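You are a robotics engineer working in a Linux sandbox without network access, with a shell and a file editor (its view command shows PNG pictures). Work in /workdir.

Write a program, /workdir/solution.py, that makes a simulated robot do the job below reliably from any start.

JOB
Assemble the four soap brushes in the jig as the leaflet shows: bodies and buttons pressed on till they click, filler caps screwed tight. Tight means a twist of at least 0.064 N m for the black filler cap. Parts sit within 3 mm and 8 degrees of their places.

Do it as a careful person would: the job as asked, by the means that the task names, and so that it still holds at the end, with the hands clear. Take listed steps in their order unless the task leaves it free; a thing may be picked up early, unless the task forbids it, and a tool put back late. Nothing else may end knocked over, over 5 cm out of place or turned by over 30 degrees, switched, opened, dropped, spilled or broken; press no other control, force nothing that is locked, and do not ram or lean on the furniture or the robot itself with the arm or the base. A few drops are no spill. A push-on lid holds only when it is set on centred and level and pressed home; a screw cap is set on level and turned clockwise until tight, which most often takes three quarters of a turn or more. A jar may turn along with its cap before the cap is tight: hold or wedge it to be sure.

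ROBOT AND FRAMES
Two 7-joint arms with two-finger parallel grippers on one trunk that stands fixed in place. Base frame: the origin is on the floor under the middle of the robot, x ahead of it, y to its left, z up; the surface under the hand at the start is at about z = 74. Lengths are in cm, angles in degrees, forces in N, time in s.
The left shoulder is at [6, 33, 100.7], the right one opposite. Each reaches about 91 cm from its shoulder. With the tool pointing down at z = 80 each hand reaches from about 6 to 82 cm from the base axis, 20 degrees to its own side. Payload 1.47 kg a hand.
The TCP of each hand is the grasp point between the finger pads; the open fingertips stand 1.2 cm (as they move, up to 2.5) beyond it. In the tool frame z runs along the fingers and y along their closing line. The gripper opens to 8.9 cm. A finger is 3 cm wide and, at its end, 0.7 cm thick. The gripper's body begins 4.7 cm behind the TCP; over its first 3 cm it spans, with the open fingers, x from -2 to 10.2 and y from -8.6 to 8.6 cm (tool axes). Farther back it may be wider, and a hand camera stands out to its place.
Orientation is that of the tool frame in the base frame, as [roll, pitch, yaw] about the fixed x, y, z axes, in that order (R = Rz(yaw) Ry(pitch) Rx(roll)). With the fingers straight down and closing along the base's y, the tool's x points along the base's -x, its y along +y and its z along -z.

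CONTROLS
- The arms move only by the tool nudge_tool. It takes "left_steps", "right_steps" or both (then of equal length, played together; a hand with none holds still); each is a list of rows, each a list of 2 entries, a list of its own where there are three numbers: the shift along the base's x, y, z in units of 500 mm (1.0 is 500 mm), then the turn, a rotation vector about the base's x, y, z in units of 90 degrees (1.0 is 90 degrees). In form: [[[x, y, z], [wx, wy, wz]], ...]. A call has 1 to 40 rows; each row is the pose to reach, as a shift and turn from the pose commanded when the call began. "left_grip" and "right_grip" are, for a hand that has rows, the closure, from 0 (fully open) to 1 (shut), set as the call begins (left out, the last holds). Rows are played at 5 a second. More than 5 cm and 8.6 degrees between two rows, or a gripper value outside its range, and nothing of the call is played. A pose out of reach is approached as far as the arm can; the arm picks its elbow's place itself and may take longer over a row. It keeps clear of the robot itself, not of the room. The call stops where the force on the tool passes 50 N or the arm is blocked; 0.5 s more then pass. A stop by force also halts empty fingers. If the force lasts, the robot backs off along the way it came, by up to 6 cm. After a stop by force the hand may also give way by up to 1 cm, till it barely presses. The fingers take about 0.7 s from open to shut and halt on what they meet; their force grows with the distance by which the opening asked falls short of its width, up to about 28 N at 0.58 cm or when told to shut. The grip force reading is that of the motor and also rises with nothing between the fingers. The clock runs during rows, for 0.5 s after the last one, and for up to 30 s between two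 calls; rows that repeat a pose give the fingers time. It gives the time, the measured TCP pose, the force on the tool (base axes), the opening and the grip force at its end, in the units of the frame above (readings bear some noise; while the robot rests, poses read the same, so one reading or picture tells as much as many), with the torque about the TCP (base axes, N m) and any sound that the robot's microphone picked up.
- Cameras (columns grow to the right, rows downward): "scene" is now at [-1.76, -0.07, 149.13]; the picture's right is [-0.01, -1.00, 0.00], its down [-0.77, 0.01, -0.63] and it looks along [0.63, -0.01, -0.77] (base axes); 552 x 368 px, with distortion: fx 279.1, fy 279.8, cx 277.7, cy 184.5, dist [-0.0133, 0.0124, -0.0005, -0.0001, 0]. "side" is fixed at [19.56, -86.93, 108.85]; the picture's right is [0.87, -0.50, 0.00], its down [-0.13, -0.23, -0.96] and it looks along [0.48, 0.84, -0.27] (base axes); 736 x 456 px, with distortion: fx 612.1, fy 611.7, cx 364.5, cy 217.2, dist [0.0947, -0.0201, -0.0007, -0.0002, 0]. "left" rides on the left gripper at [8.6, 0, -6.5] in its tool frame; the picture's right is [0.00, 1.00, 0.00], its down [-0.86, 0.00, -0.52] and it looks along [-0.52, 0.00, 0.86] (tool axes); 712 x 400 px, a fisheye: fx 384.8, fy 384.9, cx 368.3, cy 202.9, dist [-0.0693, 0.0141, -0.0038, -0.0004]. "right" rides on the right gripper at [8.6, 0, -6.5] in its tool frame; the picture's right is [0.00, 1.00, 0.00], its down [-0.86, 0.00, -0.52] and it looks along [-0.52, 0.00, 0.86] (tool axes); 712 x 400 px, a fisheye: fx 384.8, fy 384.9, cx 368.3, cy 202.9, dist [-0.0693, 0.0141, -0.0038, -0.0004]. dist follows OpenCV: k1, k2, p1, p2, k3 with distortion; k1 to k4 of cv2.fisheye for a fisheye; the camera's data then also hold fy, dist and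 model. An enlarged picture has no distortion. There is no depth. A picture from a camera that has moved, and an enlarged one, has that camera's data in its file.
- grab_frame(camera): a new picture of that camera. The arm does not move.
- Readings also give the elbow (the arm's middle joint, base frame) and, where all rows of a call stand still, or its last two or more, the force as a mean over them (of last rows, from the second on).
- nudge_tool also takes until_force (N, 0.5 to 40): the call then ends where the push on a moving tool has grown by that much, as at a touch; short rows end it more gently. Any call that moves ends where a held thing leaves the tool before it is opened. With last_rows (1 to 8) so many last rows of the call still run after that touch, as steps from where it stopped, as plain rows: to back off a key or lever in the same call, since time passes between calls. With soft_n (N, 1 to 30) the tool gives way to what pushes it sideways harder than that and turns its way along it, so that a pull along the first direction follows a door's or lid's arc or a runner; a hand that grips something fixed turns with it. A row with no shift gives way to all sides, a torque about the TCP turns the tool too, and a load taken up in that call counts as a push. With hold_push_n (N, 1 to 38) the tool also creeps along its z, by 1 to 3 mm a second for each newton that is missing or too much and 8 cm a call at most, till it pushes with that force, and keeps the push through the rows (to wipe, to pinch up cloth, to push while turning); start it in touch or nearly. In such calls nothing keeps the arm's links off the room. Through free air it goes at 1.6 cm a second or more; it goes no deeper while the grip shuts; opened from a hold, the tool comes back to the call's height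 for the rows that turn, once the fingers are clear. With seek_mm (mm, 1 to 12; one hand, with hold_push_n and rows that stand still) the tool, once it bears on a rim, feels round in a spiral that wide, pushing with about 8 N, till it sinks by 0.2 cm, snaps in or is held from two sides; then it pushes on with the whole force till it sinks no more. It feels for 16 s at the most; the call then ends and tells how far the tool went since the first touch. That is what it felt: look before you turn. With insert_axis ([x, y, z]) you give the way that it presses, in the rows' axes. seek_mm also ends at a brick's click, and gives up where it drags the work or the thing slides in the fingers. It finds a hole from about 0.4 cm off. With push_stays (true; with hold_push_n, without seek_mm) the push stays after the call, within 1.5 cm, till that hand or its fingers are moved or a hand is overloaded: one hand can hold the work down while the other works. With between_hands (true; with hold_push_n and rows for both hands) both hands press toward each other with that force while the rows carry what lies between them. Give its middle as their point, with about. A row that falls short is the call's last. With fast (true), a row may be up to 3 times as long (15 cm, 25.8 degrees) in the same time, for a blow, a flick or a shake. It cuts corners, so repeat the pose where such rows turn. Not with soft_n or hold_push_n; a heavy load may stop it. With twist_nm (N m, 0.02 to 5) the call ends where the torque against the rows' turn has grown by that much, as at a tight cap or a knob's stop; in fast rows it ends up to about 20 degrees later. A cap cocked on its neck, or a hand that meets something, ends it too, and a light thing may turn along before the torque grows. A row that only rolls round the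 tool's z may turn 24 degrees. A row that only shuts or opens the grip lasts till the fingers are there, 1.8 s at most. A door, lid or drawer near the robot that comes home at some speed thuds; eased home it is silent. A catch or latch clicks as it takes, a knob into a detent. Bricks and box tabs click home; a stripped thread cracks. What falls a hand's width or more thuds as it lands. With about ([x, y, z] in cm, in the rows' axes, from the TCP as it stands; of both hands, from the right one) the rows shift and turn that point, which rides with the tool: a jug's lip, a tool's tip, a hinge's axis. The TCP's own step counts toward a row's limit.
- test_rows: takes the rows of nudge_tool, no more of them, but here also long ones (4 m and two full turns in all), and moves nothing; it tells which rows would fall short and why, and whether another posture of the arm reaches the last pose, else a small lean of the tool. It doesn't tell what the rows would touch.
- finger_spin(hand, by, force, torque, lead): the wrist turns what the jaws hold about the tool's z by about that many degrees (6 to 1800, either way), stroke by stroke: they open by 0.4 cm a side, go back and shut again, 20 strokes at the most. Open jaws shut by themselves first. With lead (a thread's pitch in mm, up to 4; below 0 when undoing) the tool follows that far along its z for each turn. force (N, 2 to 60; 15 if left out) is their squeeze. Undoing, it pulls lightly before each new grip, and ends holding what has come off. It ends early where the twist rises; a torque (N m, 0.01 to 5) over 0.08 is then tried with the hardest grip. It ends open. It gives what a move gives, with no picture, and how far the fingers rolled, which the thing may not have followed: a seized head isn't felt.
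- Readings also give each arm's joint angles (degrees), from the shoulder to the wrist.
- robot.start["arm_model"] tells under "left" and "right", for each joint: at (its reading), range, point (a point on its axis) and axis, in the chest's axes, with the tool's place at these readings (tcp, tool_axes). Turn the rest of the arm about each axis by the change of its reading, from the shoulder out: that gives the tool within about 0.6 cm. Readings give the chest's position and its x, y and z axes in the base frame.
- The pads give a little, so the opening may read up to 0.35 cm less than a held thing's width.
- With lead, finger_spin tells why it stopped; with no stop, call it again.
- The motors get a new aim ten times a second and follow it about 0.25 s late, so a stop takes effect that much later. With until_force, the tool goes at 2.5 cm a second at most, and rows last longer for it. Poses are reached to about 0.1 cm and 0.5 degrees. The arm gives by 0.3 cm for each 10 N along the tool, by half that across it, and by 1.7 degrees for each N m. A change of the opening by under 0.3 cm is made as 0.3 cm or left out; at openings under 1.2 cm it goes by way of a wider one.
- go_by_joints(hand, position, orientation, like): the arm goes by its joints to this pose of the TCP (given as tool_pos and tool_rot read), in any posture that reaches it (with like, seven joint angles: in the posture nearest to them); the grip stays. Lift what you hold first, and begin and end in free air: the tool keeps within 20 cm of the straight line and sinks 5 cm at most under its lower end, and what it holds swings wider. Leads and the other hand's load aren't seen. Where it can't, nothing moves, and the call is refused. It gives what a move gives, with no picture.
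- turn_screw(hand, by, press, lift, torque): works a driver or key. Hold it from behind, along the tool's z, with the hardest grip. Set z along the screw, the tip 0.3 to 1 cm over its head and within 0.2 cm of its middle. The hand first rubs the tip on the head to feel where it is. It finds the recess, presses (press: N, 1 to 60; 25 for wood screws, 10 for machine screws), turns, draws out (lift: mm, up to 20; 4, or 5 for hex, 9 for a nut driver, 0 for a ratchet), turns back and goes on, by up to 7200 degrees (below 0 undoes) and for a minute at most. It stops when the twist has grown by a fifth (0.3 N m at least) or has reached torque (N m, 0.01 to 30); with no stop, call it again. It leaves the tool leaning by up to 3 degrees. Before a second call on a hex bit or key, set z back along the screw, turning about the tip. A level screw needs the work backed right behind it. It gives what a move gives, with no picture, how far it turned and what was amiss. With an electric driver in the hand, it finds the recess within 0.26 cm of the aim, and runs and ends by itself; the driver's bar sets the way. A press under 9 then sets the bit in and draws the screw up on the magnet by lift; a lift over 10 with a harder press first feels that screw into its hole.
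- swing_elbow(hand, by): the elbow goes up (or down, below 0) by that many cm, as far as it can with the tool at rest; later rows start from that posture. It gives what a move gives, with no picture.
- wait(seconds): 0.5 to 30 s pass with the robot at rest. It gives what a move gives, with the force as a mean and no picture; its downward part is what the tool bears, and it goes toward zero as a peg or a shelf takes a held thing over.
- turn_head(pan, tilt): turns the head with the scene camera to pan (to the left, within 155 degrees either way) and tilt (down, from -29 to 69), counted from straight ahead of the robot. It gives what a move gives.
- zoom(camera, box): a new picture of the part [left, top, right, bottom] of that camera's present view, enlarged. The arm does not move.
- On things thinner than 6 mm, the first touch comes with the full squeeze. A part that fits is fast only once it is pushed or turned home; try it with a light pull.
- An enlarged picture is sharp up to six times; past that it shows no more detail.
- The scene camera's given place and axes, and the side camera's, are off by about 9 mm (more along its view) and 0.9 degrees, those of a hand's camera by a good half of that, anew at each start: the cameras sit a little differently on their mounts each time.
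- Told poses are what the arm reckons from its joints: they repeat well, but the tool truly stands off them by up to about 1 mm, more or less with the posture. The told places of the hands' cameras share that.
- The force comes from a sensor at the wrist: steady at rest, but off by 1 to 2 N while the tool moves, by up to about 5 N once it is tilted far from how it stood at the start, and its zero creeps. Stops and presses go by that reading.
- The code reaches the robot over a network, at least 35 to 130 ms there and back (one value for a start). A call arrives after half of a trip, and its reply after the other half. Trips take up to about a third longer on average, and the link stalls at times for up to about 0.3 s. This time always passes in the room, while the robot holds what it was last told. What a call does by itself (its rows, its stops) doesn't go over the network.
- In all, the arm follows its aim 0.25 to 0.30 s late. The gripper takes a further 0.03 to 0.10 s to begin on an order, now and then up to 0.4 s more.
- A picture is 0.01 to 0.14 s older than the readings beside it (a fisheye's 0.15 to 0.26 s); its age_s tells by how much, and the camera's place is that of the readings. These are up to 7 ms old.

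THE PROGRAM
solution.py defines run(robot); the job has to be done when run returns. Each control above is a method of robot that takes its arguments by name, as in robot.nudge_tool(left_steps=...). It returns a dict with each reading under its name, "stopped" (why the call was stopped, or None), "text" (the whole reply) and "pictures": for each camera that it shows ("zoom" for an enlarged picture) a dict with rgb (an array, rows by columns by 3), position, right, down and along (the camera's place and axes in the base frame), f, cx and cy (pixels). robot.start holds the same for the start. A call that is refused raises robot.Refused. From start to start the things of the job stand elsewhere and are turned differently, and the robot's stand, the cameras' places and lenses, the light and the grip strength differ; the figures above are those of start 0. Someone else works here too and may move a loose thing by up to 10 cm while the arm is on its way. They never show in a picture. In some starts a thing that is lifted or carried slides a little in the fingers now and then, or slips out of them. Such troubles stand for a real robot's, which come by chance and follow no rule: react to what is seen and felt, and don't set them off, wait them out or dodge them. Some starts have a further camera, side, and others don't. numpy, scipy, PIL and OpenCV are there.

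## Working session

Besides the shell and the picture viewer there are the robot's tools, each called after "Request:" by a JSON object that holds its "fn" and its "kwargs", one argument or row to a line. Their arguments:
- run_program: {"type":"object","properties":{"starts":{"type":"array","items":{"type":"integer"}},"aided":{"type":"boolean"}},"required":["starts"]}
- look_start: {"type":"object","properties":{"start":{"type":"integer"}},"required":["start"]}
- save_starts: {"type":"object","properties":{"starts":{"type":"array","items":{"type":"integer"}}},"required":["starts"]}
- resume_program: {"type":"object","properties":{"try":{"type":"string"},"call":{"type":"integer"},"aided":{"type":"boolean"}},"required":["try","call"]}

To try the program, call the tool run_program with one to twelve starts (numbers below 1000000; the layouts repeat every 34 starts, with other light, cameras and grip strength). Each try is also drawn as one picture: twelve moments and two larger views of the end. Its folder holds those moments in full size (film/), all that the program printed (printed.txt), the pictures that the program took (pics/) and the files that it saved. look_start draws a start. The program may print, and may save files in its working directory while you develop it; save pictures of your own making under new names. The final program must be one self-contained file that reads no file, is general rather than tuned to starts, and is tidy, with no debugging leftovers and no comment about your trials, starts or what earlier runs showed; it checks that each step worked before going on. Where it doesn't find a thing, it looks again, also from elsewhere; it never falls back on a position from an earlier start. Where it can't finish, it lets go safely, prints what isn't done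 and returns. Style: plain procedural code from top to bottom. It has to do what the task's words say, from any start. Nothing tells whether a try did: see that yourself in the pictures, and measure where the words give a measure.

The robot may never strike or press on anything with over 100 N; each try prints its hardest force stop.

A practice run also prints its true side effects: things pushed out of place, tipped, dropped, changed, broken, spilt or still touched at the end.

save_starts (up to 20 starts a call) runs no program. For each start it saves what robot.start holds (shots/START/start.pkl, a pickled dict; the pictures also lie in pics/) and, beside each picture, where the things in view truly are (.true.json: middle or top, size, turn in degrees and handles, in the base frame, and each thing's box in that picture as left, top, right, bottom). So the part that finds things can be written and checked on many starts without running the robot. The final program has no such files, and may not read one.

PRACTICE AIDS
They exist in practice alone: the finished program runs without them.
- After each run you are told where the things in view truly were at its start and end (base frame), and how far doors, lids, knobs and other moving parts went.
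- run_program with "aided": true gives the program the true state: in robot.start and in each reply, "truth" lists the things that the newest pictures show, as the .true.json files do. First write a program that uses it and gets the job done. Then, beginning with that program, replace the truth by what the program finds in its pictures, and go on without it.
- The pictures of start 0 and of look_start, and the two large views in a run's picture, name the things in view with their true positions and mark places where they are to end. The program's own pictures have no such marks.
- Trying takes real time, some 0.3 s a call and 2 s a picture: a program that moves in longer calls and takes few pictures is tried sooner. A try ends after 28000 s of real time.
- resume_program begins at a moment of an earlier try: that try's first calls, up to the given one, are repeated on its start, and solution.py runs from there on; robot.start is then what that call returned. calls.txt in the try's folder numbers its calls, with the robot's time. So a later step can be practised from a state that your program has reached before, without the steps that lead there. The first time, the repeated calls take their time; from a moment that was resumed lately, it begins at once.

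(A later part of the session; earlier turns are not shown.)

Request:
{"fn": "run_program", "kwargs": {
  "starts": [68,69,70,71,72,73,74,75,76,77,78,79],
  "aided": true
}}

```text
start 68: the program ran to its end; ended at 2908 s after 1525 calls; force stops 0; side effects: none; picture: runs/023_start68/film.png
truly, at the start (base frame, cm): green bristle pad middle [73.7, -34.1, 76.2], turned -24.0 degrees; pump plunger middle [50.6, -16.7, 75.2], turned 159.0 degrees; blue bristle pad middle [78.1, -19.2, 76.2], turned 55.0 degrees; pump plunger middle [45.1, -34.1, 75.2], turned 147.0 degrees; pink bristle pad middle [77.1, -44.0, 75.8], turned -80.0 degrees; pump plunger middle [66.7, -21.4, 76.1], turned -47.0 degrees; yellow bristle pad middle [73.5, -25.8, 76.2], turned -90.0 degrees; pump plunger middle [51.1, -38.7, 75.2], turned 87.0 degrees; green brush body middle [56.3, 31.3, 76.3], turned 92.0 degrees; orange button middle [53.5, -21.0, 74.6], turned -102.0 degrees; black filler cap middle [58.0, -20.0, 75.6], turned -90.0 degrees; blue brush body middle [66.4, 18.7, 76.3], turned -90.0 degrees; orange button middle [63.7, -30.6, 75.5], turned -78.0 degrees; black filler cap middle [45.6, -24.2, 74.7], turned -16.0 degrees; pink brush body middle [66.4, 36.7, 76.3], turned -90.0 degrees; orange button middle [63.4, -22.3, 75.5], turned 5.0 degrees
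truly, at the end (base frame, cm): green bristle pad middle [73.7, -34.1, 76.2], turned -24.0 degrees; pump plunger middle [50.6, -16.7, 75.2], turned 159.0 degrees; blue bristle pad middle [61.2, 2.7, 77.4], turned 90.0 degrees; pump plunger middle [45.1, -34.1, 75.2], turned 147.0 degrees; pink bristle pad middle [61.1, -3.7, 77.4], turned -91.0 degrees; pump plunger middle [67.0, -3.6, 76.7], turned -93.0 degrees; yellow bristle pad middle [73.5, -25.8, 76.2], turned -90.0 degrees; pump plunger middle [51.1, -38.7, 75.2], turned 87.0 degrees; green brush body middle [56.3, 31.3, 76.3], turned 92.0 degrees; orange button middle [53.5, -21.0, 74.6], turned -102.0 degrees; black filler cap middle [64.5, -0.2, 77.2], turned 92.0 degrees; blue brush body middle [66.6, 2.7, 79.6], turned -90.0 degrees; orange button middle [63.7, -30.6, 75.5], turned -78.0 degrees; black filler cap middle [72.3, -3.9, 81.0], turned 51.0 degrees; pink brush body middle [66.4, -3.8, 79.6], turned -91.0 degrees; orange button middle [48.1, 11.5, 74.6], turned 1.0 degrees

start 69: the program ran to its end; ended at 2088 s after 1217 calls; force stops 0; side effects: none; picture: runs/023_start69/film.png
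truly, at the start (base frame, cm): green bristle pad middle [73.5, -36.6, 76.2], turned -90.0 degrees; pump plunger middle [69.6, -27.2, 76.1], turned 127.0 degrees; blue bristle pad middle [79.6, -24.5, 75.8], turned -1.0 degrees; pump plunger middle [57.5, -21.8, 76.1], turned -153.0 degrees; pink bristle pad middle [77.2, -46.8, 76.2], turned -65.0 degrees; pump plunger middle [64.0, -21.7, 76.1], turned -130.0 degrees; yellow bristle pad middle [79.2, -30.9, 76.0], turned 128.0 degrees; pump plunger middle [69.2, -49.0, 75.2], turned 93.0 degrees; green brush body middle [66.3, 25.7, 76.3], turned -90.0 degrees; orange button middle [57.1, -31.3, 75.5], turned 83.0 degrees; black filler cap middle [43.3, -28.8, 74.7], turned -74.0 degrees; blue brush body middle [66.3, 13.7, 76.3], turned -90.0 degrees; orange button middle [62.8, -30.8, 75.5], turned -90.0 degrees; black filler cap middle [51.3, -22.5, 74.7], turned 105.0 degrees; pink brush body middle [66.3, 31.7, 76.3], turned -90.0 degrees; orange button middle [51.5, -31.2, 74.6], turned 108.0 degrees
truly, at the end (base frame, cm): green bristle pad middle [73.5, -36.6, 76.2], turned -90.0 degrees; pump plunger middle [70.3, -6.2, 76.7], turned 0.0 degrees; blue bristle pad middle [61.0, -2.2, 77.4], turned 91.0 degrees; pump plunger middle [57.5, -21.8, 76.1], turned -153.0 degrees; pink bristle pad middle [60.9, -8.7, 77.4], turned -91.0 degrees; pump plunger middle [64.0, -21.7, 76.1], turned -130.0 degrees; yellow bristle pad middle [79.6, -30.9, 75.9], turned 128.0 degrees; pump plunger middle [69.2, -49.0, 75.2], turned 93.0 degrees; green brush body middle [66.4, 25.7, 76.3], turned -90.0 degrees; orange button middle [57.1, -31.3, 75.5], turned 83.0 degrees; black filler cap middle [72.1, -8.9,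 81.0], turned -18.0 degrees; blue brush body middle [66.4, -2.1, 79.6], turned -90.0 degrees; orange button middle [62.8, -30.8, 75.5], turned -90.0 degrees; black filler cap middle [72.2, -2.1, 81.6], turned 35.0 degrees; pink brush body middle [66.3, -8.8, 79.6], turned -91.0 degrees; orange button middle [48.0, 6.9, 75.1], turned -180.0 degrees

start 70: the program ran to its end; ended at 1730 s after 981 calls; force stops 0; side effects: none; picture: runs/023_start70/film.png
truly, at the start (base frame, cm): green bristle pad middle [75.7, -34.4, 76.2], turned 162.0 degrees; pump plunger middle [63.6, -33.8, 76.1], turned -139.0 degrees; blue bristle pad middle [82.2, 6.4, 75.3], turned -45.0 degrees; pump plunger middle [70.3, -17.7, 76.1], turned -66.0 degrees; pink bristle pad middle [79.9, -25.9, 75.8], turned -27.0 degrees; pump plunger middle [59.1, -17.2, 76.1], turned 147.0 degrees; yellow bristle pad middle [79.5, -43.3, 75.8], turned -179.0 degrees; pump plunger middle [58.3, -41.8, 76.1], turned 155.0 degrees; green brush body middle [66.3, 30.7, 76.3], turned -90.0 degrees; orange button middle [38.2, -26.9, 74.6], turned -180.0 degrees; black filler cap middle [44.5, -19.3, 74.7], turned 90.0 degrees; blue brush body middle [66.3, 18.7, 76.3], turned -90.0 degrees; orange button middle [52.6, -17.3, 74.6], turned -105.0 degrees; black filler cap middle [62.5, -21.8, 75.6], turned -60.0 degrees; pink brush body middle [59.0, 40.2, 76.3], turned 98.0 degrees; orange button middle [62.4, -27.2, 75.5], turned 91.0 degrees
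truly, at the end (base frame, cm): green bristle pad middle [75.7, -34.4, 76.2], turned 162.0 degrees; pump plunger middle [47.9, 19.5, 74.6], turned 150.0 degrees; blue bristle pad middle [61.1, 2.6, 77.4], turned -90.0 degrees; pump plunger middle [70.3, -17.7, 76.1], turned -66.0 degrees; pink bristle pad middle [60.8, -3.7, 77.4], turned 89.0 degrees; pump plunger middle [59.1, -17.2, 76.1], turned 147.0 degrees; yellow bristle pad middle [79.7, -43.4, 75.7], turned 179.0 degrees; pump plunger middle [58.3, -41.8, 76.1], turned 155.0 degrees; green brush body middle [66.3, 30.7, 76.3], turned -90.0 degrees; orange button middle [38.2, -26.9, 74.6], turned -180.0 degrees; black filler cap middle [41.2, -10.8, 74.7], turned 100.0 degrees; blue brush body middle [66.5, 2.7, 79.6], turned -90.0 degrees; orange button middle [52.6, -17.3, 74.6], turned -105.0 degrees; black filler cap middle [72.3, 2.7, 81.6], turned -102.0 degrees; pink brush body middle [66.2, -3.8, 79.6], turned -91.0 degrees; orange button middle [47.7, 11.8, 74.6], turned 95.0 degrees

start 71: the program ran to its end; ended at 2192 s after 1288 calls; force stops 0; side effects: none; picture: runs/023_start71/film.png
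truly, at the start (base frame, cm): green bristle pad middle [76.8, -28.8, 75.8], turned -102.0 degrees; pump plunger middle [58.0, 0.0, 75.2], turned 21.0 degrees; blue bristle pad middle [87.9, -4.9, 75.3], turned -46.0 degrees; pump plunger middle [73.6, -13.2, 76.1], turned 119.0 degrees; pink bristle pad middle [77.5, -15.6, 76.2], turned 3.0 degrees; pump plunger middle [50.7, 1.0, 75.2], turned -15.0 degrees; yellow bristle pad middle [84.9, -21.5, 75.8], turned -94.0 degrees; pump plunger middle [67.4, -25.3, 76.1], turned -90.0 degrees; green brush body middle [71.3, 45.7, 76.3], turned -90.0 degrees; orange button middle [67.8, -5.0, 75.5], turned -90.0 degrees; black filler cap middle [58.9, -3.8, 75.2], turned -1.0 degrees; blue brush body middle [71.3, 33.7, 76.3], turned -90.0 degrees; orange button middle [68.9, -12.0, 75.5], turned 26.0 degrees; black filler cap middle [54.2, -7.4, 74.7], turned 35.0 degrees; pink brush body middle [71.3, 51.7, 76.3], turned -90.0 degrees; orange button middle [58.3, -12.8, 74.6], turned 90.0 degrees
truly, at the end (base frame, cm): green bristle pad middle [76.7, -29.1, 75.7], turned -97.0 degrees; pump plunger middle [66.1, 17.6, 79.9], turned 69.0 degrees; blue bristle pad middle [66.1, 17.7, 77.4], turned -90.0 degrees; pump plunger middle [66.1, 11.3, 79.9], turned 131.0 degrees; pink bristle pad middle [66.0, 11.3, 77.4], turned 91.0 degrees; pump plunger middle [71.1, 17.3, 76.7], turned 87.0 degrees; yellow bristle pad middle [85.2, -21.5, 75.8], turned -90.0 degrees; pump plunger middle [67.5, -25.3, 76.1], turned -90.0 degrees; green brush body middle [71.4, 45.7, 76.3], turned -90.0 degrees; orange button middle [66.1, 17.7, 80.9], turned -71.0 degrees; black filler cap middle [58.9, -3.8, 75.2], turned -2.0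 degrees; blue brush body middle [71.4, 17.7, 79.6], turned -90.0 degrees; orange button middle [52.9, 34.5, 74.6], turned 47.0 degrees; black filler cap middle [77.2, 11.1, 81.0], turned 150.0 degrees; pink brush body middle [71.3, 11.2, 79.6], turned -91.0 degrees; orange button middle [66.0, 11.3, 80.9], turned 83.0 degrees

start 72: the program ran to its end; ended at 2069 s after 1200 calls; force stops 0; side effects: none; picture: runs/023_start72/film.png
truly, at the start (base frame, cm): green bristle pad middle [68.5, -16.6, 76.2], turned -90.0 degrees; pump plunger middle [62.5, -5.0, 76.1], turned -90.0 degrees; blue bristle pad middle [77.3, 8.9, 75.3], turned 149.0 degrees; pump plunger middle [59.5, -4.2, 76.1], turned 133.0 degrees; pink bristle pad middle [67.8, -24.4, 76.2], turned 152.0 degrees; pump plunger middle [47.6, -0.8, 75.2], turned -71.0 degrees; yellow bristle pad middle [68.5, -10.8, 76.2], turned -90.0 degrees; pump plunger middle [63.9, -30.9, 75.2], turned 180.0 degrees; green brush body middle [61.3, 45.7, 76.3], turned -90.0 degrees; orange button middle [58.2, -11.5, 75.5], turned 139.0 degrees; black filler cap middle [53.0, -5.0, 75.6], turned -90.0 degrees; blue brush body middle [61.3, 33.7, 76.3], turned -90.0 degrees; orange button middle [48.9, -16.4, 75.1], turned 54.0 degrees; black filler cap middle [42.9, -11.9, 74.7], turned 179.0 degrees; pink brush body middle [61.3, 51.7, 76.3], turned -90.0 degrees; orange button middle [49.0, -7.8, 75.2], turned -76.0 degrees
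truly, at the end (base frame, cm): green bristle pad middle [68.6, -16.6, 76.2], turned -90.0 degrees; pump plunger middle [62.6, -5.0, 76.1], turned -90.0 degrees; blue bristle pad middle [56.3, 17.8, 77.4], turned 90.0 degrees; pump plunger middle [59.6, -4.2, 76.1], turned 133.0 degrees; pink bristle pad middle [56.2, 11.3, 77.4], turned 89.0 degrees; pump plunger middle [43.7, 15.5, 74.6], turned 9.0 degrees; yellow bristle pad middle [68.6, -10.8, 76.2], turned -90.0 degrees; pump plunger middle [63.9, -30.9, 75.2], turned 180.0 degrees; green brush body middle [61.4, 45.7, 76.3], turned -90.0 degrees; orange button middle [44.9, 20.6, 75.1], turned -15.0 degrees; black filler cap middle [67.5, 17.8, 81.6], turned 91.0 degrees; blue brush body middle [61.6, 17.8, 79.6], turned -90.0 degrees; orange button middle [48.8, -16.4, 75.1], turned 58.0 degrees; black filler cap middle [42.9, -11.9, 74.7], turned 179.0 degrees; pink brush body middle [61.6, 11.2, 79.6], turned -91.0 degrees; orange button middle [48.9, -7.8, 75.1], turned -76.0 degrees

start 73: the program ran to its end; ended at 2218 s after 1357 calls; force stops 0; side effects: none; picture: runs/023_start73/film.png
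truly, at the start (base frame, cm): green bristle pad middle [73.5, -26.6, 76.2], turned -90.0 degrees; pump plunger middle [67.3, -23.6, 76.1], turned -152.0 degrees; blue bristle pad middle [76.6, -13.3, 76.2], turned 87.0 degrees; pump plunger middle [65.1, -18.4, 76.1], turned -67.0 degrees; pink bristle pad middle [76.8, -33.1, 76.2], turned -143.0 degrees; pump plunger middle [67.5, -26.6, 76.1], turned -90.0 degrees; yellow bristle pad middle [73.5, -20.8, 76.2], turned -90.0 degrees; pump plunger middle [64.3, -39.0, 75.2], turned 129.0 degrees; green brush body middle [66.3, 35.7, 76.3], turned -90.0 degrees; orange button middle [63.0, -13.1, 75.5], turned 46.0 degrees; black filler cap middle [55.1, -15.1, 75.6], turned -148.0 degrees; blue brush body middle [66.3, 23.7, 76.3], turned -90.0 degrees; orange button middle [61.8, -27.1, 75.5], turned 109.0 degrees; black filler cap middle [62.7, -22.6, 75.6], turned 22.0 degrees; pink brush body middle [57.9, 44.9, 76.3], turned 90.0 degrees; orange button middle [48.3, -21.5, 74.6], turned -72.0 degrees
truly, at the end (base frame, cm): green bristle pad middle [73.5, -26.6, 76.2], turned -90.0 degrees; pump plunger middle [67.3, -23.6, 76.1], turned -152.0 degrees; blue bristle pad middle [61.0, 7.7, 77.4], turned 90.0 degrees; pump plunger middle [61.0, 7.6, 79.9], turned -71.0 degrees; pink bristle pad middle [61.1, 1.3, 77.4], turned -92.0 degrees; pump plunger middle [67.5, -26.6, 76.1], turned -90.0 degrees; yellow bristle pad middle [73.5, -20.8, 76.2], turned -90.0 degrees; pump plunger middle [61.2, 1.2, 79.9], turned 154.0 degrees; green brush body middle [66.4, 35.7, 76.3], turned -90.0 degrees; orange button middle [48.0, 8.5, 74.6], turned 56.0 degrees; black filler cap middle [66.1, 3.1, 77.3],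 turned -19.0 degrees; blue brush body middle [66.3, 7.7, 79.6], turned -90.0 degrees; orange button middle [61.1, 1.3, 80.9], turned 93.0 degrees; black filler cap middle [62.7, -22.6, 75.6], turned 22.0 degrees; pink brush body middle [66.4, 1.2, 79.6], turned -91.0 degrees; orange button middle [61.0, 7.7, 80.9], turned -50.0 degrees

start 74: the program ran to its end; ended at 2178 s after 1359 calls; force stops 0; side effects: none; picture: runs/023_start74/film.png
truly, at the start (base frame, cm): green bristle pad middle [71.1, -34.9, 76.2], turned -31.0 degrees; pump plunger middle [62.0, -29.4, 76.1], turned -39.0 degrees; blue bristle pad middle [77.5, -16.6, 75.3], turned 71.0 degrees; pump plunger middle [44.6, -14.7, 75.2], turned -176.0 degrees; pink bristle pad middle [73.6, -43.4, 75.9], turned 142.0 degrees; pump plunger middle [62.2, -22.9, 76.1], turned 9.0 degrees; yellow bristle pad middle [67.6, -28.1, 76.2], turned -2.0 degrees; pump plunger middle [65.5, -40.3, 76.1], turned -19.0 degrees; green brush body middle [61.3, 30.7, 76.3], turned -90.0 degrees; orange button middle [57.8, -20.0, 75.5], turned -90.0 degrees; black filler cap middle [47.5, -18.9, 74.7], turned -1.0 degrees; blue brush body middle [61.3, 18.7, 76.3], turned -90.0 degrees; orange button middle [40.8, -18.0, 74.6], turned -3.0 degrees; black filler cap middle [49.9, -26.4, 75.6], turned 169.0 degrees; pink brush body middle [61.3, 36.7, 76.3], turned -90.0 degrees; orange button middle [54.4, -25.8, 75.5], turned 53.0 degrees
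truly, at the end (base frame, cm): green bristle pad middle [71.2, -34.9, 76.2], turned -31.0 degrees; pump plunger middle [56.1, 3.0, 79.9], turned -11.0 degrees; blue bristle pad middle [56.0, 3.0, 77.4], turned 91.0 degrees; pump plunger middle [44.6, -14.7, 75.2], turned -176.0 degrees; pink bristle pad middle [56.0, -3.6, 77.4], turned -91.0 degrees; pump plunger middle [56.1, -3.6, 79.9], turned 28.0 degrees; yellow bristle pad middle [67.7, -28.1, 76.2], turned -2.0 degrees; pump plunger middle [25.8, -9.8, 74.6], turned 16.0 degrees; green brush body middle [61.4, 30.7, 76.3], turned -90.0 degrees; orange button middle [57.9, -20.0, 75.5], turned -90.0 degrees; black filler cap middle [67.2, -3.8, 81.0], turned 77.0 degrees; blue brush body middle [61.4, 3.0, 79.6], turned -90.0 degrees; orange button middle [47.9, -0.1, 74.7], turned -172.0 degrees; black filler cap middle [52.2, -0.4, 76.8], turned -153.0 degrees; pink brush body middle [61.4, -3.7, 79.6], turned -91.0 degrees; orange button middle [56.0, -3.6, 80.9], turned 78.0 degrees

start 75: the program ran to its end; ended at 1972 s after 1224 calls; force stops 0; side effects: none; picture: runs/023_start75/film.png
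truly, at the start (base frame, cm): green bristle pad middle [79.7, -33.3, 75.7], turned -44.0 degrees; pump plunger middle [70.0, -7.9, 76.1], turned 43.0 degrees; blue bristle pad middle [82.0, 5.1, 75.3], turned -108.0 degrees; pump plunger middle [63.6, -23.9, 76.1], turned -177.0 degrees; pink bristle pad middle [75.5, -23.2, 76.2], turned 26.0 degrees; pump plunger middle [70.1, -11.5, 76.1], turned 172.0 degrees; yellow bristle pad middle [73.2, -16.8, 76.2], turned -173.0 degrees; pump plunger middle [54.1, -32.0, 75.2], turned -109.0 degrees; green brush body middle [66.3, 40.7, 76.3], turned -90.0 degrees; orange button middle [56.2, -11.5, 75.5], turned -1.0 degrees; black filler cap middle [52.8, -7.3, 74.7], turned -114.0 degrees; blue brush body middle [62.9, 28.8, 76.3], turned 99.0 degrees; orange button middle [62.8, -15.8, 75.5], turned -90.0 degrees; black filler cap middle [58.1, -20.1, 75.6], turned 15.0 degrees; pink brush body middle [61.7, 47.2, 76.3], turned -99.0 degrees; orange button middle [51.0, -12.7, 74.6], turned -126.0 degrees
truly, at the end (base frame, cm): green bristle pad middle [80.0, -33.6, 75.3], turned -43.0 degrees; pump plunger middle [47.8, 1.5, 75.2], turned -9.0 degrees; blue bristle pad middle [61.1, 12.9, 77.4], turned -90.0 degrees; pump plunger middle [63.6, -23.9, 76.1], turned -177.0 degrees; pink bristle pad middle [60.9, 6.3, 77.4], turned 89.0 degrees; pump plunger middle [70.1, -11.5, 76.1], turned 172.0 degrees; yellow bristle pad middle [73.2, -16.8, 76.2], turned -173.0 degrees; pump plunger middle [54.1, -32.0, 75.2], turned -109.0 degrees; green brush body middle [66.3, 40.7, 76.3], turned -90.0 degrees; orange button middle [47.9, 5.7, 75.1], turned 100.0 degrees; black filler cap middle [72.3, 12.8, 81.6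], turned 79.0 degrees; blue brush body middle [66.4, 12.9, 79.6], turned -90.0 degrees; orange button middle [62.8, -15.8, 75.5], turned -90.0 degrees; black filler cap middle [58.1, -20.1, 75.6], turned 15.0 degrees; pink brush body middle [66.2, 6.2, 79.6], turned -91.0 degrees; orange button middle [51.0, -12.7, 74.6], turned -126.0 degrees

start 76: the program ran to its end; ended at 2746 s after 1633 calls; force stops 0; side effects: none; picture: runs/023_start76/film.png
truly, at the start (base frame, cm): green bristle pad middle [63.5, -26.6, 76.2], turned -90.0 degrees; pump plunger middle [58.2, -11.4, 76.1], turned 143.0 degrees; blue bristle pad middle [72.3, -7.3, 75.3], turned -179.0 degrees; pump plunger middle [41.2, -29.3, 75.2], turned -114.0 degrees; pink bristle pad middle [69.7, -33.5, 75.9], turned 129.0 degrees; pump plunger middle [55.9, -18.2, 76.1], turned -14.0 degrees; yellow bristle pad middle [63.5, -20.8, 76.2], turned -90.0 degrees; pump plunger middle [41.3, -36.3, 75.2], turned 146.0 degrees; green brush body middle [54.9, 34.9, 76.3], turned -87.0 degrees; orange button middle [44.8, -17.0, 75.5], turned -152.0 degrees; black filler cap middle [28.1, -13.6, 74.7], turned -12.0 degrees; blue brush body middle [56.3, 23.7, 76.3], turned -90.0 degrees; orange button middle [37.5, -15.7, 74.6], turned 42.0 degrees; black filler cap middle [41.1, -12.6, 74.7], turned -126.0 degrees; pink brush body middle [56.3, 41.7, 76.3], turned -90.0 degrees; orange button middle [36.8, -22.2, 74.6], turned -170.0 degrees
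truly, at the end (base frame, cm): green bristle pad middle [63.4, -26.6, 76.2], turned -90.0 degrees; pump plunger middle [46.7, 3.6, 76.7], turned -77.0 degrees; blue bristle pad middle [50.6, 8.4, 78.1], turned -70.0 degrees; pump plunger middle [41.2, -29.3, 75.2], turned -114.0 degrees; pink bristle pad middle [50.9, 1.3, 77.4], turned 89.0 degrees; pump plunger middle [50.8, 6.1, 79.0], turned 12.0 degrees; yellow bristle pad middle [63.4, -20.8, 76.2], turned -90.0 degrees; pump plunger middle [50.9, 1.4, 79.9], turned -176.0 degrees; green brush body middle [54.8, 34.9, 76.3], turned -87.0 degrees; orange button middle [50.7, 5.2, 79.4], turned -145.0 degrees; black filler cap middle [62.1, 1.2, 81.0], turned 91.0 degrees; blue brush body middle [56.0, 6.8, 79.5], turned -69.0 degrees; orange button middle [50.9, 1.3, 80.9], turned 40.0 degrees; black filler cap middle [41.1, -12.6, 74.7], turned -126.0 degrees; pink brush body middle [56.2, 1.3, 79.6], turned -90.0 degrees; orange button middle [48.9, 4.3, 76.7], turned -140.0 degrees

start 77: the program ran to its end; ended at 1455 s after 924 calls; force stops 0; side effects: none; picture: runs/023_start77/film.png
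truly, at the start (base frame, cm): green bristle pad middle [68.5, -31.6, 76.2], turned -90.0 degrees; pump plunger middle [61.7, -33.6, 76.1], turned 101.0 degrees; blue bristle pad middle [76.1, 4.6, 75.3], turned 55.0 degrees; pump plunger middle [48.9, -34.8, 75.2], turned -9.0 degrees; pink bristle pad middle [67.3, -36.3, 76.2], turned 85.0 degrees; pump plunger middle [62.3, -17.3, 76.1], turned -152.0 degrees; yellow bristle pad middle [68.5, -25.8, 76.2], turned -90.0 degrees; pump plunger middle [45.2, -39.1, 75.2], turned -81.0 degrees; green brush body middle [65.5, 30.8, 76.3], turned -92.0 degrees; orange button middle [57.8, -20.0, 75.5], turned -90.0 degrees; black filler cap middle [56.2, -24.9, 75.6], turned -145.0 degrees; blue brush body middle [61.3, 18.7, 76.3], turned -90.0 degrees; orange button middle [51.2, -25.8, 75.5], turned -35.0 degrees; black filler cap middle [40.5, -21.4, 74.7], turned 80.0 degrees; pink brush body middle [61.3, 36.7, 76.3], turned -90.0 degrees; orange button middle [56.9, -30.2, 75.5], turned -66.0 degrees
truly, at the end (base frame, cm): green bristle pad middle [68.5, -31.6, 76.2], turned -90.0 degrees; pump plunger middle [68.8, -40.1, 75.5], turned 47.0 degrees; blue bristle pad middle [56.2, 2.7, 77.4], turned 90.0 degrees; pump plunger middle [48.9, -34.8, 75.2], turned -9.0 degrees; pink bristle pad middle [56.1, -3.7, 77.4], turned 89.0 degrees; pump plunger middle [56.3, 2.7, 79.9], turned -135.0 degrees; yellow bristle pad middle [68.5, -25.8, 76.2], turned -90.0 degrees; pump plunger middle [56.2, -3.7, 79.9], turned -45.0 degrees; green brush body middle [65.6, 30.8, 76.3], turned -92.0 degrees; orange button middle [56.2, 2.7, 80.9], turned -73.0 degrees; black filler cap middle [67.4, 2.7, 81.6], turned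 78.0 degrees; blue brush body middle [61.6, 2.7, 79.6], turned -90.0 degrees; orange button middle [43.3, 3.6, 74.6], turned -59.0 degrees; black filler cap middle [40.5, -21.4, 74.7], turned 80.0 degrees; pink brush body middle [61.4, -3.8, 79.6], turned -91.0 degrees; orange button middle [56.1, -3.7, 80.9], turned -39.0 degrees

start 78: the program ran to its end; ended at 1707 s after 1002 calls; force stops 0; side effects: none; picture: runs/023_start78/film.png
truly, at the start (base frame, cm): green bristle pad middle [75.3, -24.7, 75.7], turned -12.0 degrees; pump plunger middle [63.1, -24.7, 76.1], turned 98.0 degrees; blue bristle pad middle [77.8, 2.2, 75.3], turned 98.0 degrees; pump plunger middle [59.4, -14.1, 76.1], turned 55.0 degrees; pink bristle pad middle [71.2, -31.7, 76.2], turned 44.0 degrees; pump plunger middle [42.0, -6.0, 75.2], turned 17.0 degrees; yellow bristle pad middle [68.3, -20.4, 76.2], turned -6.0 degrees; pump plunger middle [58.3, -33.7, 75.2], turned 56.0 degrees; green brush body middle [61.3, 40.7, 76.3], turned -90.0 degrees; orange button middle [37.8, -20.7, 74.6], turned 154.0 degrees; black filler cap middle [43.7, -14.8, 74.7], turned -27.0 degrees; blue brush body middle [61.3, 28.7, 76.3], turned -90.0 degrees; orange button middle [47.8, -7.6, 74.6], turned -85.0 degrees; black filler cap middle [55.9, -11.3, 75.6], turned -162.0 degrees; pink brush body middle [61.3, 46.7, 76.3], turned -90.0 degrees; orange button middle [55.2, -19.6, 75.5], turned -6.0 degrees
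truly, at the end (base frame, cm): green bristle pad middle [75.3, -24.7, 75.7], turned -11.0 degrees; pump plunger middle [63.1, -24.7, 76.1], turned 98.0 degrees; blue bristle pad middle [56.2, 12.9, 77.4], turned 89.0 degrees; pump plunger middle [27.6, 4.5, 74.6], turned 12.0 degrees; pink bristle pad middle [56.2, 6.4, 77.4], turned 89.0 degrees; pump plunger middle [56.2, 13.0, 79.9], turned 21.0 degrees; yellow bristle pad middle [68.3, -20.4, 76.2], turned -6.0 degrees; pump plunger middle [56.2, 6.5, 79.9], turned 106.0 degrees; green brush body middle [61.4, 40.7, 76.3], turned -90.0 degrees; orange button middle [43.1, 5.4, 74.6], turned -128.0 degrees; black filler cap middle [43.7, -14.8, 74.7], turned -27.0 degrees; blue brush body middle [61.6, 12.9, 79.6], turned -90.0 degrees; orange button middle [56.2, 6.4, 80.9], turned -45.0 degrees; black filler cap middle [65.3, 10.3, 76.8], turned -165.0 degrees; pink brush body middle [61.5, 6.3, 79.6], turned -91.0 degrees; orange button middle [56.2, 12.9, 80.9], turned 23.0 degrees

start 79: the program ran to its end; ended at 1934 s after 1101 calls; force stops 0; side effects: none; picture: runs/023_start79/film.png
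truly, at the start (base frame, cm): green bristle pad middle [75.2, -26.8, 76.2], turned 3.0 degrees; pump plunger middle [62.8, -28.7, 76.1], turned 69.0 degrees; blue bristle pad middle [80.6, -6.0, 75.8], turned -99.0 degrees; pump plunger middle [58.4, -30.1, 76.1], turned -85.0 degrees; pink bristle pad middle [79.6, -34.0, 75.9], turned -99.0 degrees; pump plunger middle [65.0, -22.4, 76.1], turned -2.0 degrees; yellow bristle pad middle [76.3, -20.3, 76.2], turned 9.0 degrees; pump plunger middle [42.5, -34.2, 75.2], turned -161.0 degrees; green brush body middle [66.3, 35.7, 76.3], turned -90.0 degrees; orange button middle [41.3, -17.1, 74.6], turned -6.0 degrees; black filler cap middle [55.4, -16.0, 75.6], turned 153.0 degrees; blue brush body middle [66.3, 23.7, 76.3], turned -90.0 degrees; orange button middle [62.7, -13.7, 75.5], turned 18.0 degrees; black filler cap middle [59.8, -20.9, 75.6], turned 125.0 degrees; pink brush body middle [66.3, 41.7, 76.3], turned -90.0 degrees; orange button middle [58.8, -26.6, 75.5], turned 105.0 degrees
truly, at the end (base frame, cm): green bristle pad middle [75.2, -26.8, 76.2], turned 3.0 degrees; pump plunger middle [64.1, 3.8, 76.7], turned 89.0 degrees; blue bristle pad middle [61.2, 7.9, 77.4], turned -90.0 degrees; pump plunger middle [58.4, -30.1, 76.1], turned -85.0 degrees; pink bristle pad middle [61.1, 1.4, 77.4], turned -91.0 degrees; pump plunger middle [65.0, -22.4, 76.1], turned -2.0 degrees; yellow bristle pad middle [76.3, -20.3, 76.2], turned 9.0 degrees; pump plunger middle [42.5, -34.2, 75.2], turned -161.0 degrees; green brush body middle [66.3, 35.7, 76.3], turned -90.0 degrees; orange button middle [41.3, -17.1, 74.6], turned -6.0 degrees; black filler cap middle [71.6, 5.0, 77.2], turned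 -179.0 degrees; blue brush body middle [66.5, 7.9, 79.6], turned -90.0 degrees; orange button middle [47.9, 8.5, 74.6], turned 41.0 degrees; black filler cap middle [59.8, -20.9, 75.6], turned 125.0 degrees; pink brush body middle [66.5, 1.3, 79.6], turned -91.0 degrees; orange button middle [58.8, -26.6, 75.5], turned 105.0 degrees
```

```bash
cd /workdir; for s in $(seq 68 79); do echo "== $s"; grep -E "TRIAL|Traceback|Error" runs/023_start$s/log.txt | grep -v "TRIAL bodies\|TRIAL picked True\|TRIAL hard" | cut -c8-150 | sed 's/TRIAL //; s/| cap.*//'; done
```

```text
== 68
#333 plunger x 3.94 NOT FOUND after 0
#396 button x 0.94 rakes 0 [ 1.27 -0.6   1.02] tilt 34 plan None
#449 button x 0.94 rakes 1 [-3.49 -0.33  0.65] tilt 0 plan 6.65
#593 cap x 5.65 rakes 0 [ 8.99 -1.09  0.7 ] tilt 180 plan None
#625 cap x 5.65 rakes 1 [ 9.17 -1.25  0.7 ] tilt 180 plan None
#653 cap x 5.65 rakes 2 [ 8.48 -1.29  1.06] tilt 140 plan None
#686 cap x 5.65 rakes 3 [ 7.45 -1.26  1.1 ] tilt 90 plan None
#715 cap x 5.65 rakes 4 [ 5.67 -1.17  0.7 ] tilt 0 plan None
#1031 cap tilt 5 offset 0.10 hard 22 height 0.58 fast True 721.96 
#1090 after undo [11.36  3.3   5.5 ] tilt 0 True -40.94
#1168 cap tilt 4 offset 0 hard 0 height 0.59 fast True 722.53 
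#1227 after undo [11.44  3.22  5.55] tilt 0 True -40.06
#1319 cap tilt 0 offset 0.15 hard 22 height 0.65 fast True 721.23 
#1378 after undo [11.36  3.16  5.46] tilt 1 True -41.09
== 69
#347 plunger x 2.87 NOT FOUND after 0
#392 button x 3.61 rakes 0 [4.69 0.84 0.65] tilt 0 plan None
#477 button x 3.61 rakes 1 [ 2.02 -0.22  0.65] tilt 180 plan None
#521 button x 3.61 rakes 2 [-3.73 -0.1   0.65] tilt 180 plan 35.98
#592 cap x 5.28 rakes 0 [6.12 0.18 0.7 ] tilt 0 plan None
#626 cap x 5.28 rakes 1 [2.59 0.18 0.7 ] tilt 0 plan None
#676 cap x 5.28 rakes 2 [-3.96  0.22  0.7 ] tilt 0 plan 2.63
#870 cap tilt 8 offset 0 hard 22 height 0.48 fast False [(np.float64(539.1085103278396), np.float64(0.02214514181177571))] 
#874 after undo [11.28  3.25  5.64] tilt 1 True -46.67
#941 cap tilt 4 offset 0 hard 0 height 0.64 fast True 722.44 
#1001 after undo [11.36  3.22  5.42] tilt 0 True -46.20
#1070 cap tilt 11 offset 0 hard 0 height 0.61 fast True 816.98 
#1129 after undo [11.22  3.21  5.26] tilt 0 True -40.52
== 70
#296 plunger x 0.33 rakes 0 [ 2.3  -0.07  0.6 ] tilt 90 plan None
#361 plunger x 0.33 rakes 1 [ 1.24 -0.24  0.6 ] tilt 90 plan None
#407 plunger x 0.33 rakes 2 [-3.59 -0.31  0.6 ] tilt 90 plan 28.97
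#457 button x -1.24 rakes 0 [-0.28  0.05  0.65] tilt 0 plan None
#495 button x -1.24 rakes 1 [-2.97 -0.08  0.65] tilt 0 plan None
#521 button x -1.24 rakes 2 [-3.53 -0.08  0.53] tilt 8 plan 6.61
#560 no pick
#632 cap tilt 0 offset 0 hard 25 height 0.40 fast False [(np.float64(287.61826273221436), np.float64(0.13145317567574366))] 
#636 after undo [11.3   3.35  5.52] tilt 0 True -41.56
#711 cap tilt 8 offset 0 hard 22 height 0.65 fast True 722.46 
#772 after undo [11.18  2.97  5.72] tilt 1 True -39.88
#838 cap tilt 0 offset 0.12 hard 0 height 0.79 fast True 720.97 
#897 after undo [11.15  2.92  5.13] tilt 0 True -40.17
== 71
#419 plunger x 3.49 NOT FOUND after 0
#643 button x 0.02 rakes 0 [ 0.18 -0.11  0.65] tilt 0 plan None
#681 button x 0.02 rakes 1 [-2.84 -0.11  0.65] tilt 0 plan None
#707 button x 0.02 rakes 2 [-3.44 -0.07  0.65] tilt 0 plan None
#730 button x 0.02 rakes 3 [-3.73 -0.01  0.65] tilt 0 plan 1.99
#814 cap x 2.10 rakes 0 [ 2.33 -0.35  1.15] tilt 27 plan None
#871 cap x 2.10 rakes 1 [-3.84 -0.7   0.7 ] tilt 0 plan 2.19
#987 cap tilt 0 offset 0.12 hard 0 height 0.62 fast True 721.85 
#1046 after undo [11.32  3.14  5.65] tilt 0 True -39.83
#1123 cap tilt 0 offset 0 hard 25 height 0.47 fast True 715.46 
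#1182 after undo [11.26  3.16  5.47] tilt 1 True -42.35
== 72
#311 plunger x 0.79 rakes 0 [3.48 0.78 0.6 ] tilt 90 plan None
#369 plunger x 0.79 rakes 1 [-3.6  -0.64  0.6 ] tilt 90 plan None
#391 plunger x 0.79 rakes 2 [-3.6  -0.63  0.6 ] tilt 90 plan None
#416 plunger x 0.79 rakes 3 [-3.66 -0.63  0.54] tilt 98 plan None
#440 plunger x 0.79 rakes 4 [-3.71 -0.66  0.6 ] tilt 90 plan None
#499 button x 0.64 rakes 0 [1.65 0.17 1.1 ] tilt 90 plan None
#563 button x 0.64 rakes 1 [-11.12   5.95  -1.  ] tilt 90 plan 4.01
#624 cap x 7.55 rakes 0 [ 9.14 -1.04  1.28] tilt 60 plan None
#660 cap x 7.55 rakes 1 [ 7.93 -0.57  0.7 ] tilt 0 plan None
#689 cap x 7.55 rakes 2 [ 4.43 -0.55  0.7 ] tilt 0 plan None
#744 cap x 7.55 rakes 3 [-3.82 -0.23  0.7 ] tilt 0 plan 2.17
#842 cap tilt 8 offset 0 hard 22 height 0.56 fast True 731.19 
#901 after undo [11.36  3.16  5.39] tilt 0 True -3.16
#971 cap tilt 5 offset 0.10 hard 22 height 0.50 fast True 720.77 
#1030 after undo [11.41  3.26  5.41] tilt 0 True -40.57
#1118 cap tilt 0 offset 0 hard 25 height -0.27 fast False [(np.float64(321.5001745465711), np.float64(0.1707579080366805))] 
#1122 after undo [11.48  3.18  5.44] tilt 0 True -41.60
== 73
#290 plunger x 1.76 rakes 0 [6.8  1.21 0.6 ] tilt 90 plan None
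#320 plunger x 1.76 rakes 1 [3.99 1.31 0.6 ] tilt 90 plan None
#376 plunger x 1.76 rakes 2 [-3.6   0.06  0.6 ] tilt 90 plan 17.71
#582 button x 2.70 rakes 0 [3.47 0.38 0.65] tilt 0 plan None
#634 button x 2.70 rakes 1 [0.53 0.21 0.65] tilt 0 plan None
#676 button x 2.70 rakes 2 [-2.91  0.21  0.65] tilt 0 plan None
#708 button x 2.70 rakes 3 [-3.46  0.19  0.65] tilt 0 plan 3.62
#796 cap x 6.96 rakes 0 [9.64 0.31 1.1 ] tilt 90 plan None
#826 cap x 6.96 rakes 1 [9.35 0.02 1.1 ] tilt 90 plan None
#856 cap x 6.96 rakes 2 [ 8.88 -1.24  1.24] tilt 126 plan None
#888 cap x 6.96 rakes 3 [ 7.77 -1.24  1.1 ] tilt 90 plan None
#921 cap x 6.96 rakes 4 [ 6.76 -1.31  1.28] tilt 65 plan None
#1061 cap tilt 0 offset 0.15 hard 22 height 0.49 fast True 724.33 
#1121 after undo [11.22  3.12  5.39] tilt 1 True -45.35
#1197 cap tilt 0 offset 0 hard 25 height 0.23 fast True 726.92 
#1257 after undo [11.16  3.14  5.53] tilt 0 True -47.75
== 74
#312 plunger x 1.14 rakes 0 [ 2.96 -0.8   0.6 ] tilt 90 plan None
#364 plunger x 1.14 rakes 1 [-3.51 -0.43  0.6 ] tilt 90 plan None
#432 plunger x 1.14 rakes 2 [-3.82 -0.35  0.6 ] tilt 90 plan None
#459 plunger x 1.14 rakes 3 [-3.84 -0.35  0.6 ] tilt 90 plan None
#483 plunger x 1.14 rakes 4 [-3.84 -0.4   0.6 ] tilt 90 plan None
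#740 button x 0.46 rakes 0 [1.53 0.2  0.65] tilt 0 plan None
#788 button x 0.46 rakes 1 [-1.54  0.04  0.65] tilt 0 plan None
#817 button x 0.46 rakes 2 [-3.28  0.17  0.65] tilt 0 plan None
#842 button x 0.46 rakes 3 [-3.37  0.12  0.65] tilt 0 plan None
#866 button x 0.46 rakes 4 [-3.38  0.15  0.57] tilt 8 plan None
#929 cap x 7.45 rakes 0 [ 7.72 -0.07  0.7 ] tilt 0 plan None
#962 cap x 7.45 rakes 1 [4.24 0.05 0.7 ] tilt 0 plan None
#1016 cap x 7.45 rakes 2 [-3.7   0.09  0.7 ] tilt 0 plan None
#1040 cap x 7.45 rakes 3 [-3.68  0.12  0.7 ] tilt 0 plan None
#1063 cap x 7.45 rakes 4 [-3.69  0.09  0.7 ] tilt 0 plan None
#1119 cap tilt 11 offset 0 hard 0 height 0.90 fast False 0.00 
#1123 after undo [11.12  3.19  5.65] tilt 1 True 0.00
#1179 cap tilt 5 offset 0.10 hard 22 height 0.10 fast False [(np.float64(96.31205735912312), np.float64(0.0340356859107096))] 
#1246 after undo [10.51  2.73  4.75] tilt 106 False 246.31
== 75
#354 plunger x 2.68 rakes 0 [ 1.07 -0.02  0.6 ] tilt 90 plan None
#396 plunger x 2.68 rakes 1 [-3.59  0.06  0.6 ] tilt 90 plan 15.24
#452 button x 3.34 rakes 0 [4.11 1.23 0.65] tilt 180 plan None
#513 button x 3.34 rakes 1 [ 0.78 -0.12  1.1 ] tilt 90 plan None
#563 button x 3.34 rakes 2 [-2.2  -0.05  1.1 ] tilt 90 plan None
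#602 button x 3.34 rakes 3 [-3.2   0.04  1.1 ] tilt 90 plan 29.38
#660 cap x 8.30 rakes 0 [8.37 0.31 0.7 ] tilt 0 plan None
#689 cap x 8.30 rakes 1 [4.85 0.35 0.7 ] tilt 0 plan None
#744 cap x 8.30 rakes 2 [-3.88  0.14  0.7 ] tilt 0 plan 2.22
#855 cap tilt 11 offset 0 hard 0 height 0.66 fast True 829.37 
#918 after undo [11.18  3.36  5.29] tilt 0 True -40.39
#987 cap tilt 5 offset 0.10 hard 22 height 0.41 fast True 720.68 
#1046 after undo [11.21  3.13  5.29] tilt 0 True -40.52
#1138 cap tilt 7 offset 0 hard 0 height 0.48 fast False [(np.float64(567.3013170651452), np.float64(0.14423791524646185))] 
#1142 after undo [11.34  3.35  5.38] tilt 1 True -40.77
== 76
#331 plunger x 3.09 rakes 0 [8.4  0.99 0.6 ] tilt 90 plan None
#367 plunger x 3.09 rakes 1 [4.92 1.02 0.6 ] tilt 90 plan None
#491 plunger x 3.09 rakes 2 [ 1.3  -0.65  0.6 ] tilt 90 plan None
#586 plunger x 3.09 NOT FOUND after 3
#795 button x 2.61 rakes 0 [ 6.91 -1.11  1.1 ] tilt 90 plan None
#827 button x 2.61 rakes 1 [ 5.2  -1.37  0.82] tilt 173 plan None
#913 button x 2.61 rakes 2 [ 2.66 -0.19  1.41] tilt 36 plan None
#972 button x 2.61 rakes 3 [ 0.41 -0.27  0.65] tilt 0 plan None
#1007 button x 2.61 rakes 4 [-0.35 -0.2   0.65] tilt 0 plan None
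#1095 cap x 8.20 rakes 0 [ 8.11 -0.42  0.7 ] tilt 0 plan None
#1127 cap x 8.20 rakes 1 [ 4.53 -0.34  0.7 ] tilt 0 plan None
#1181 cap x 8.20 rakes 2 [0.29 0.35 1.59] tilt 67 plan None
#1298 cap x 8.20 rakes 3 [ 0.24 -0.22  0.7 ] tilt 0 plan None
#1298 no rake
#1478 cap tilt 11 offset 0 hard 0 height 0.71 fast False [(np.float64(364.5093329151716), np.float64(0.02226451839604974))] 
#1495 after undo [11.13  1.29  5.66] tilt 54 False -40.99
== 77
#284 no pick
#440 button x 1.51 rakes 0 [1.9  0.02 0.65] tilt 0 plan None
#488 button x 1.51 rakes 1 [-2.58 -0.14  0.65] tilt 0 plan None
#515 button x 1.51 rakes 2 [-3.46 -0.03  0.65] tilt 8 plan 5.65
#565 cap x 7.96 rakes 0 [8.07 0.38 0.7 ] tilt 0 plan None
#597 cap x 7.96 rakes 1 [4.31 0.37 0.7 ] tilt 0 plan None
#650 cap x 7.96 rakes 2 [-4.08  0.14  0.7 ] tilt 0 plan 1.49
#698 cap tilt 11 offset 0 hard 0 height 0.93 fast False 0.00 
#712 after undo [10.37  2.98  5.31] tilt 32 False 0.00
#784 cap tilt 0 offset 0.15 hard 22 height 0.61 fast True 718.50 
#843 after undo [11.31  3.07  5.48] tilt 0 True -40.21
== 78
#351 plunger x -0.17 NOT FOUND after 0
#560 button x 3.10 rakes 0 [ 3.98 -0.07  0.65] tilt 0 plan None
#614 button x 3.10 rakes 1 [-2.   -0.08  0.65] tilt 0 plan None
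#626 button x 3.10 rakes 2 [-2.01 -0.08  0.65] tilt 0 plan None
#654 button x 3.10 rakes 3 [-3.82 -0.07  0.65] tilt 0 plan 2.02
#768 cap x 9.40 rakes 0 [9.22 0.67 0.7 ] tilt 0 plan None
#796 cap x 9.40 rakes 1 [9.29 0.74 0.7 ] tilt 0 plan None
#828 cap x 9.40 rakes 2 [9.2  0.75 0.7 ] tilt 0 plan None
#857 cap x 9.40 rakes 3 [9.22 0.76 0.7 ] tilt 0 plan None
#886 cap x 9.40 rakes 4 [9.35 0.73 0.7 ] tilt 0 plan None
== 79
#312 plunger x 2.23 rakes 0 [ 3.73 -1.35  0.6 ] tilt 90 plan None
#406 plunger x 2.23 NOT FOUND after 1
#445 button x 3.61 rakes 0 [4.88 0.59 0.65] tilt 180 plan None
#520 button x 3.61 rakes 1 [1.57 0.35 1.  ] tilt 27 plan None
#573 button x 3.61 rakes 2 [-2.74  0.24  0.65] tilt 0 plan None
#606 button x 3.61 rakes 3 [-3.37  0.2   0.65] tilt 0 plan 4.69
#668 cap x 10.63 rakes 0 [10.62  0.5   1.1 ] tilt 90 plan None
#706 cap x 10.63 rakes 1 [10.68  0.51  1.1 ] tilt 90 plan None
#743 cap x 10.63 rakes 2 [10.65  0.49  1.1 ] tilt 90 plan None
#781 cap x 10.63 rakes 3 [10.64  0.49  1.1 ] tilt 90 plan None
#819 cap x 10.63 rakes 4 [10.64  0.52  1.1 ] tilt 90 plan None
```

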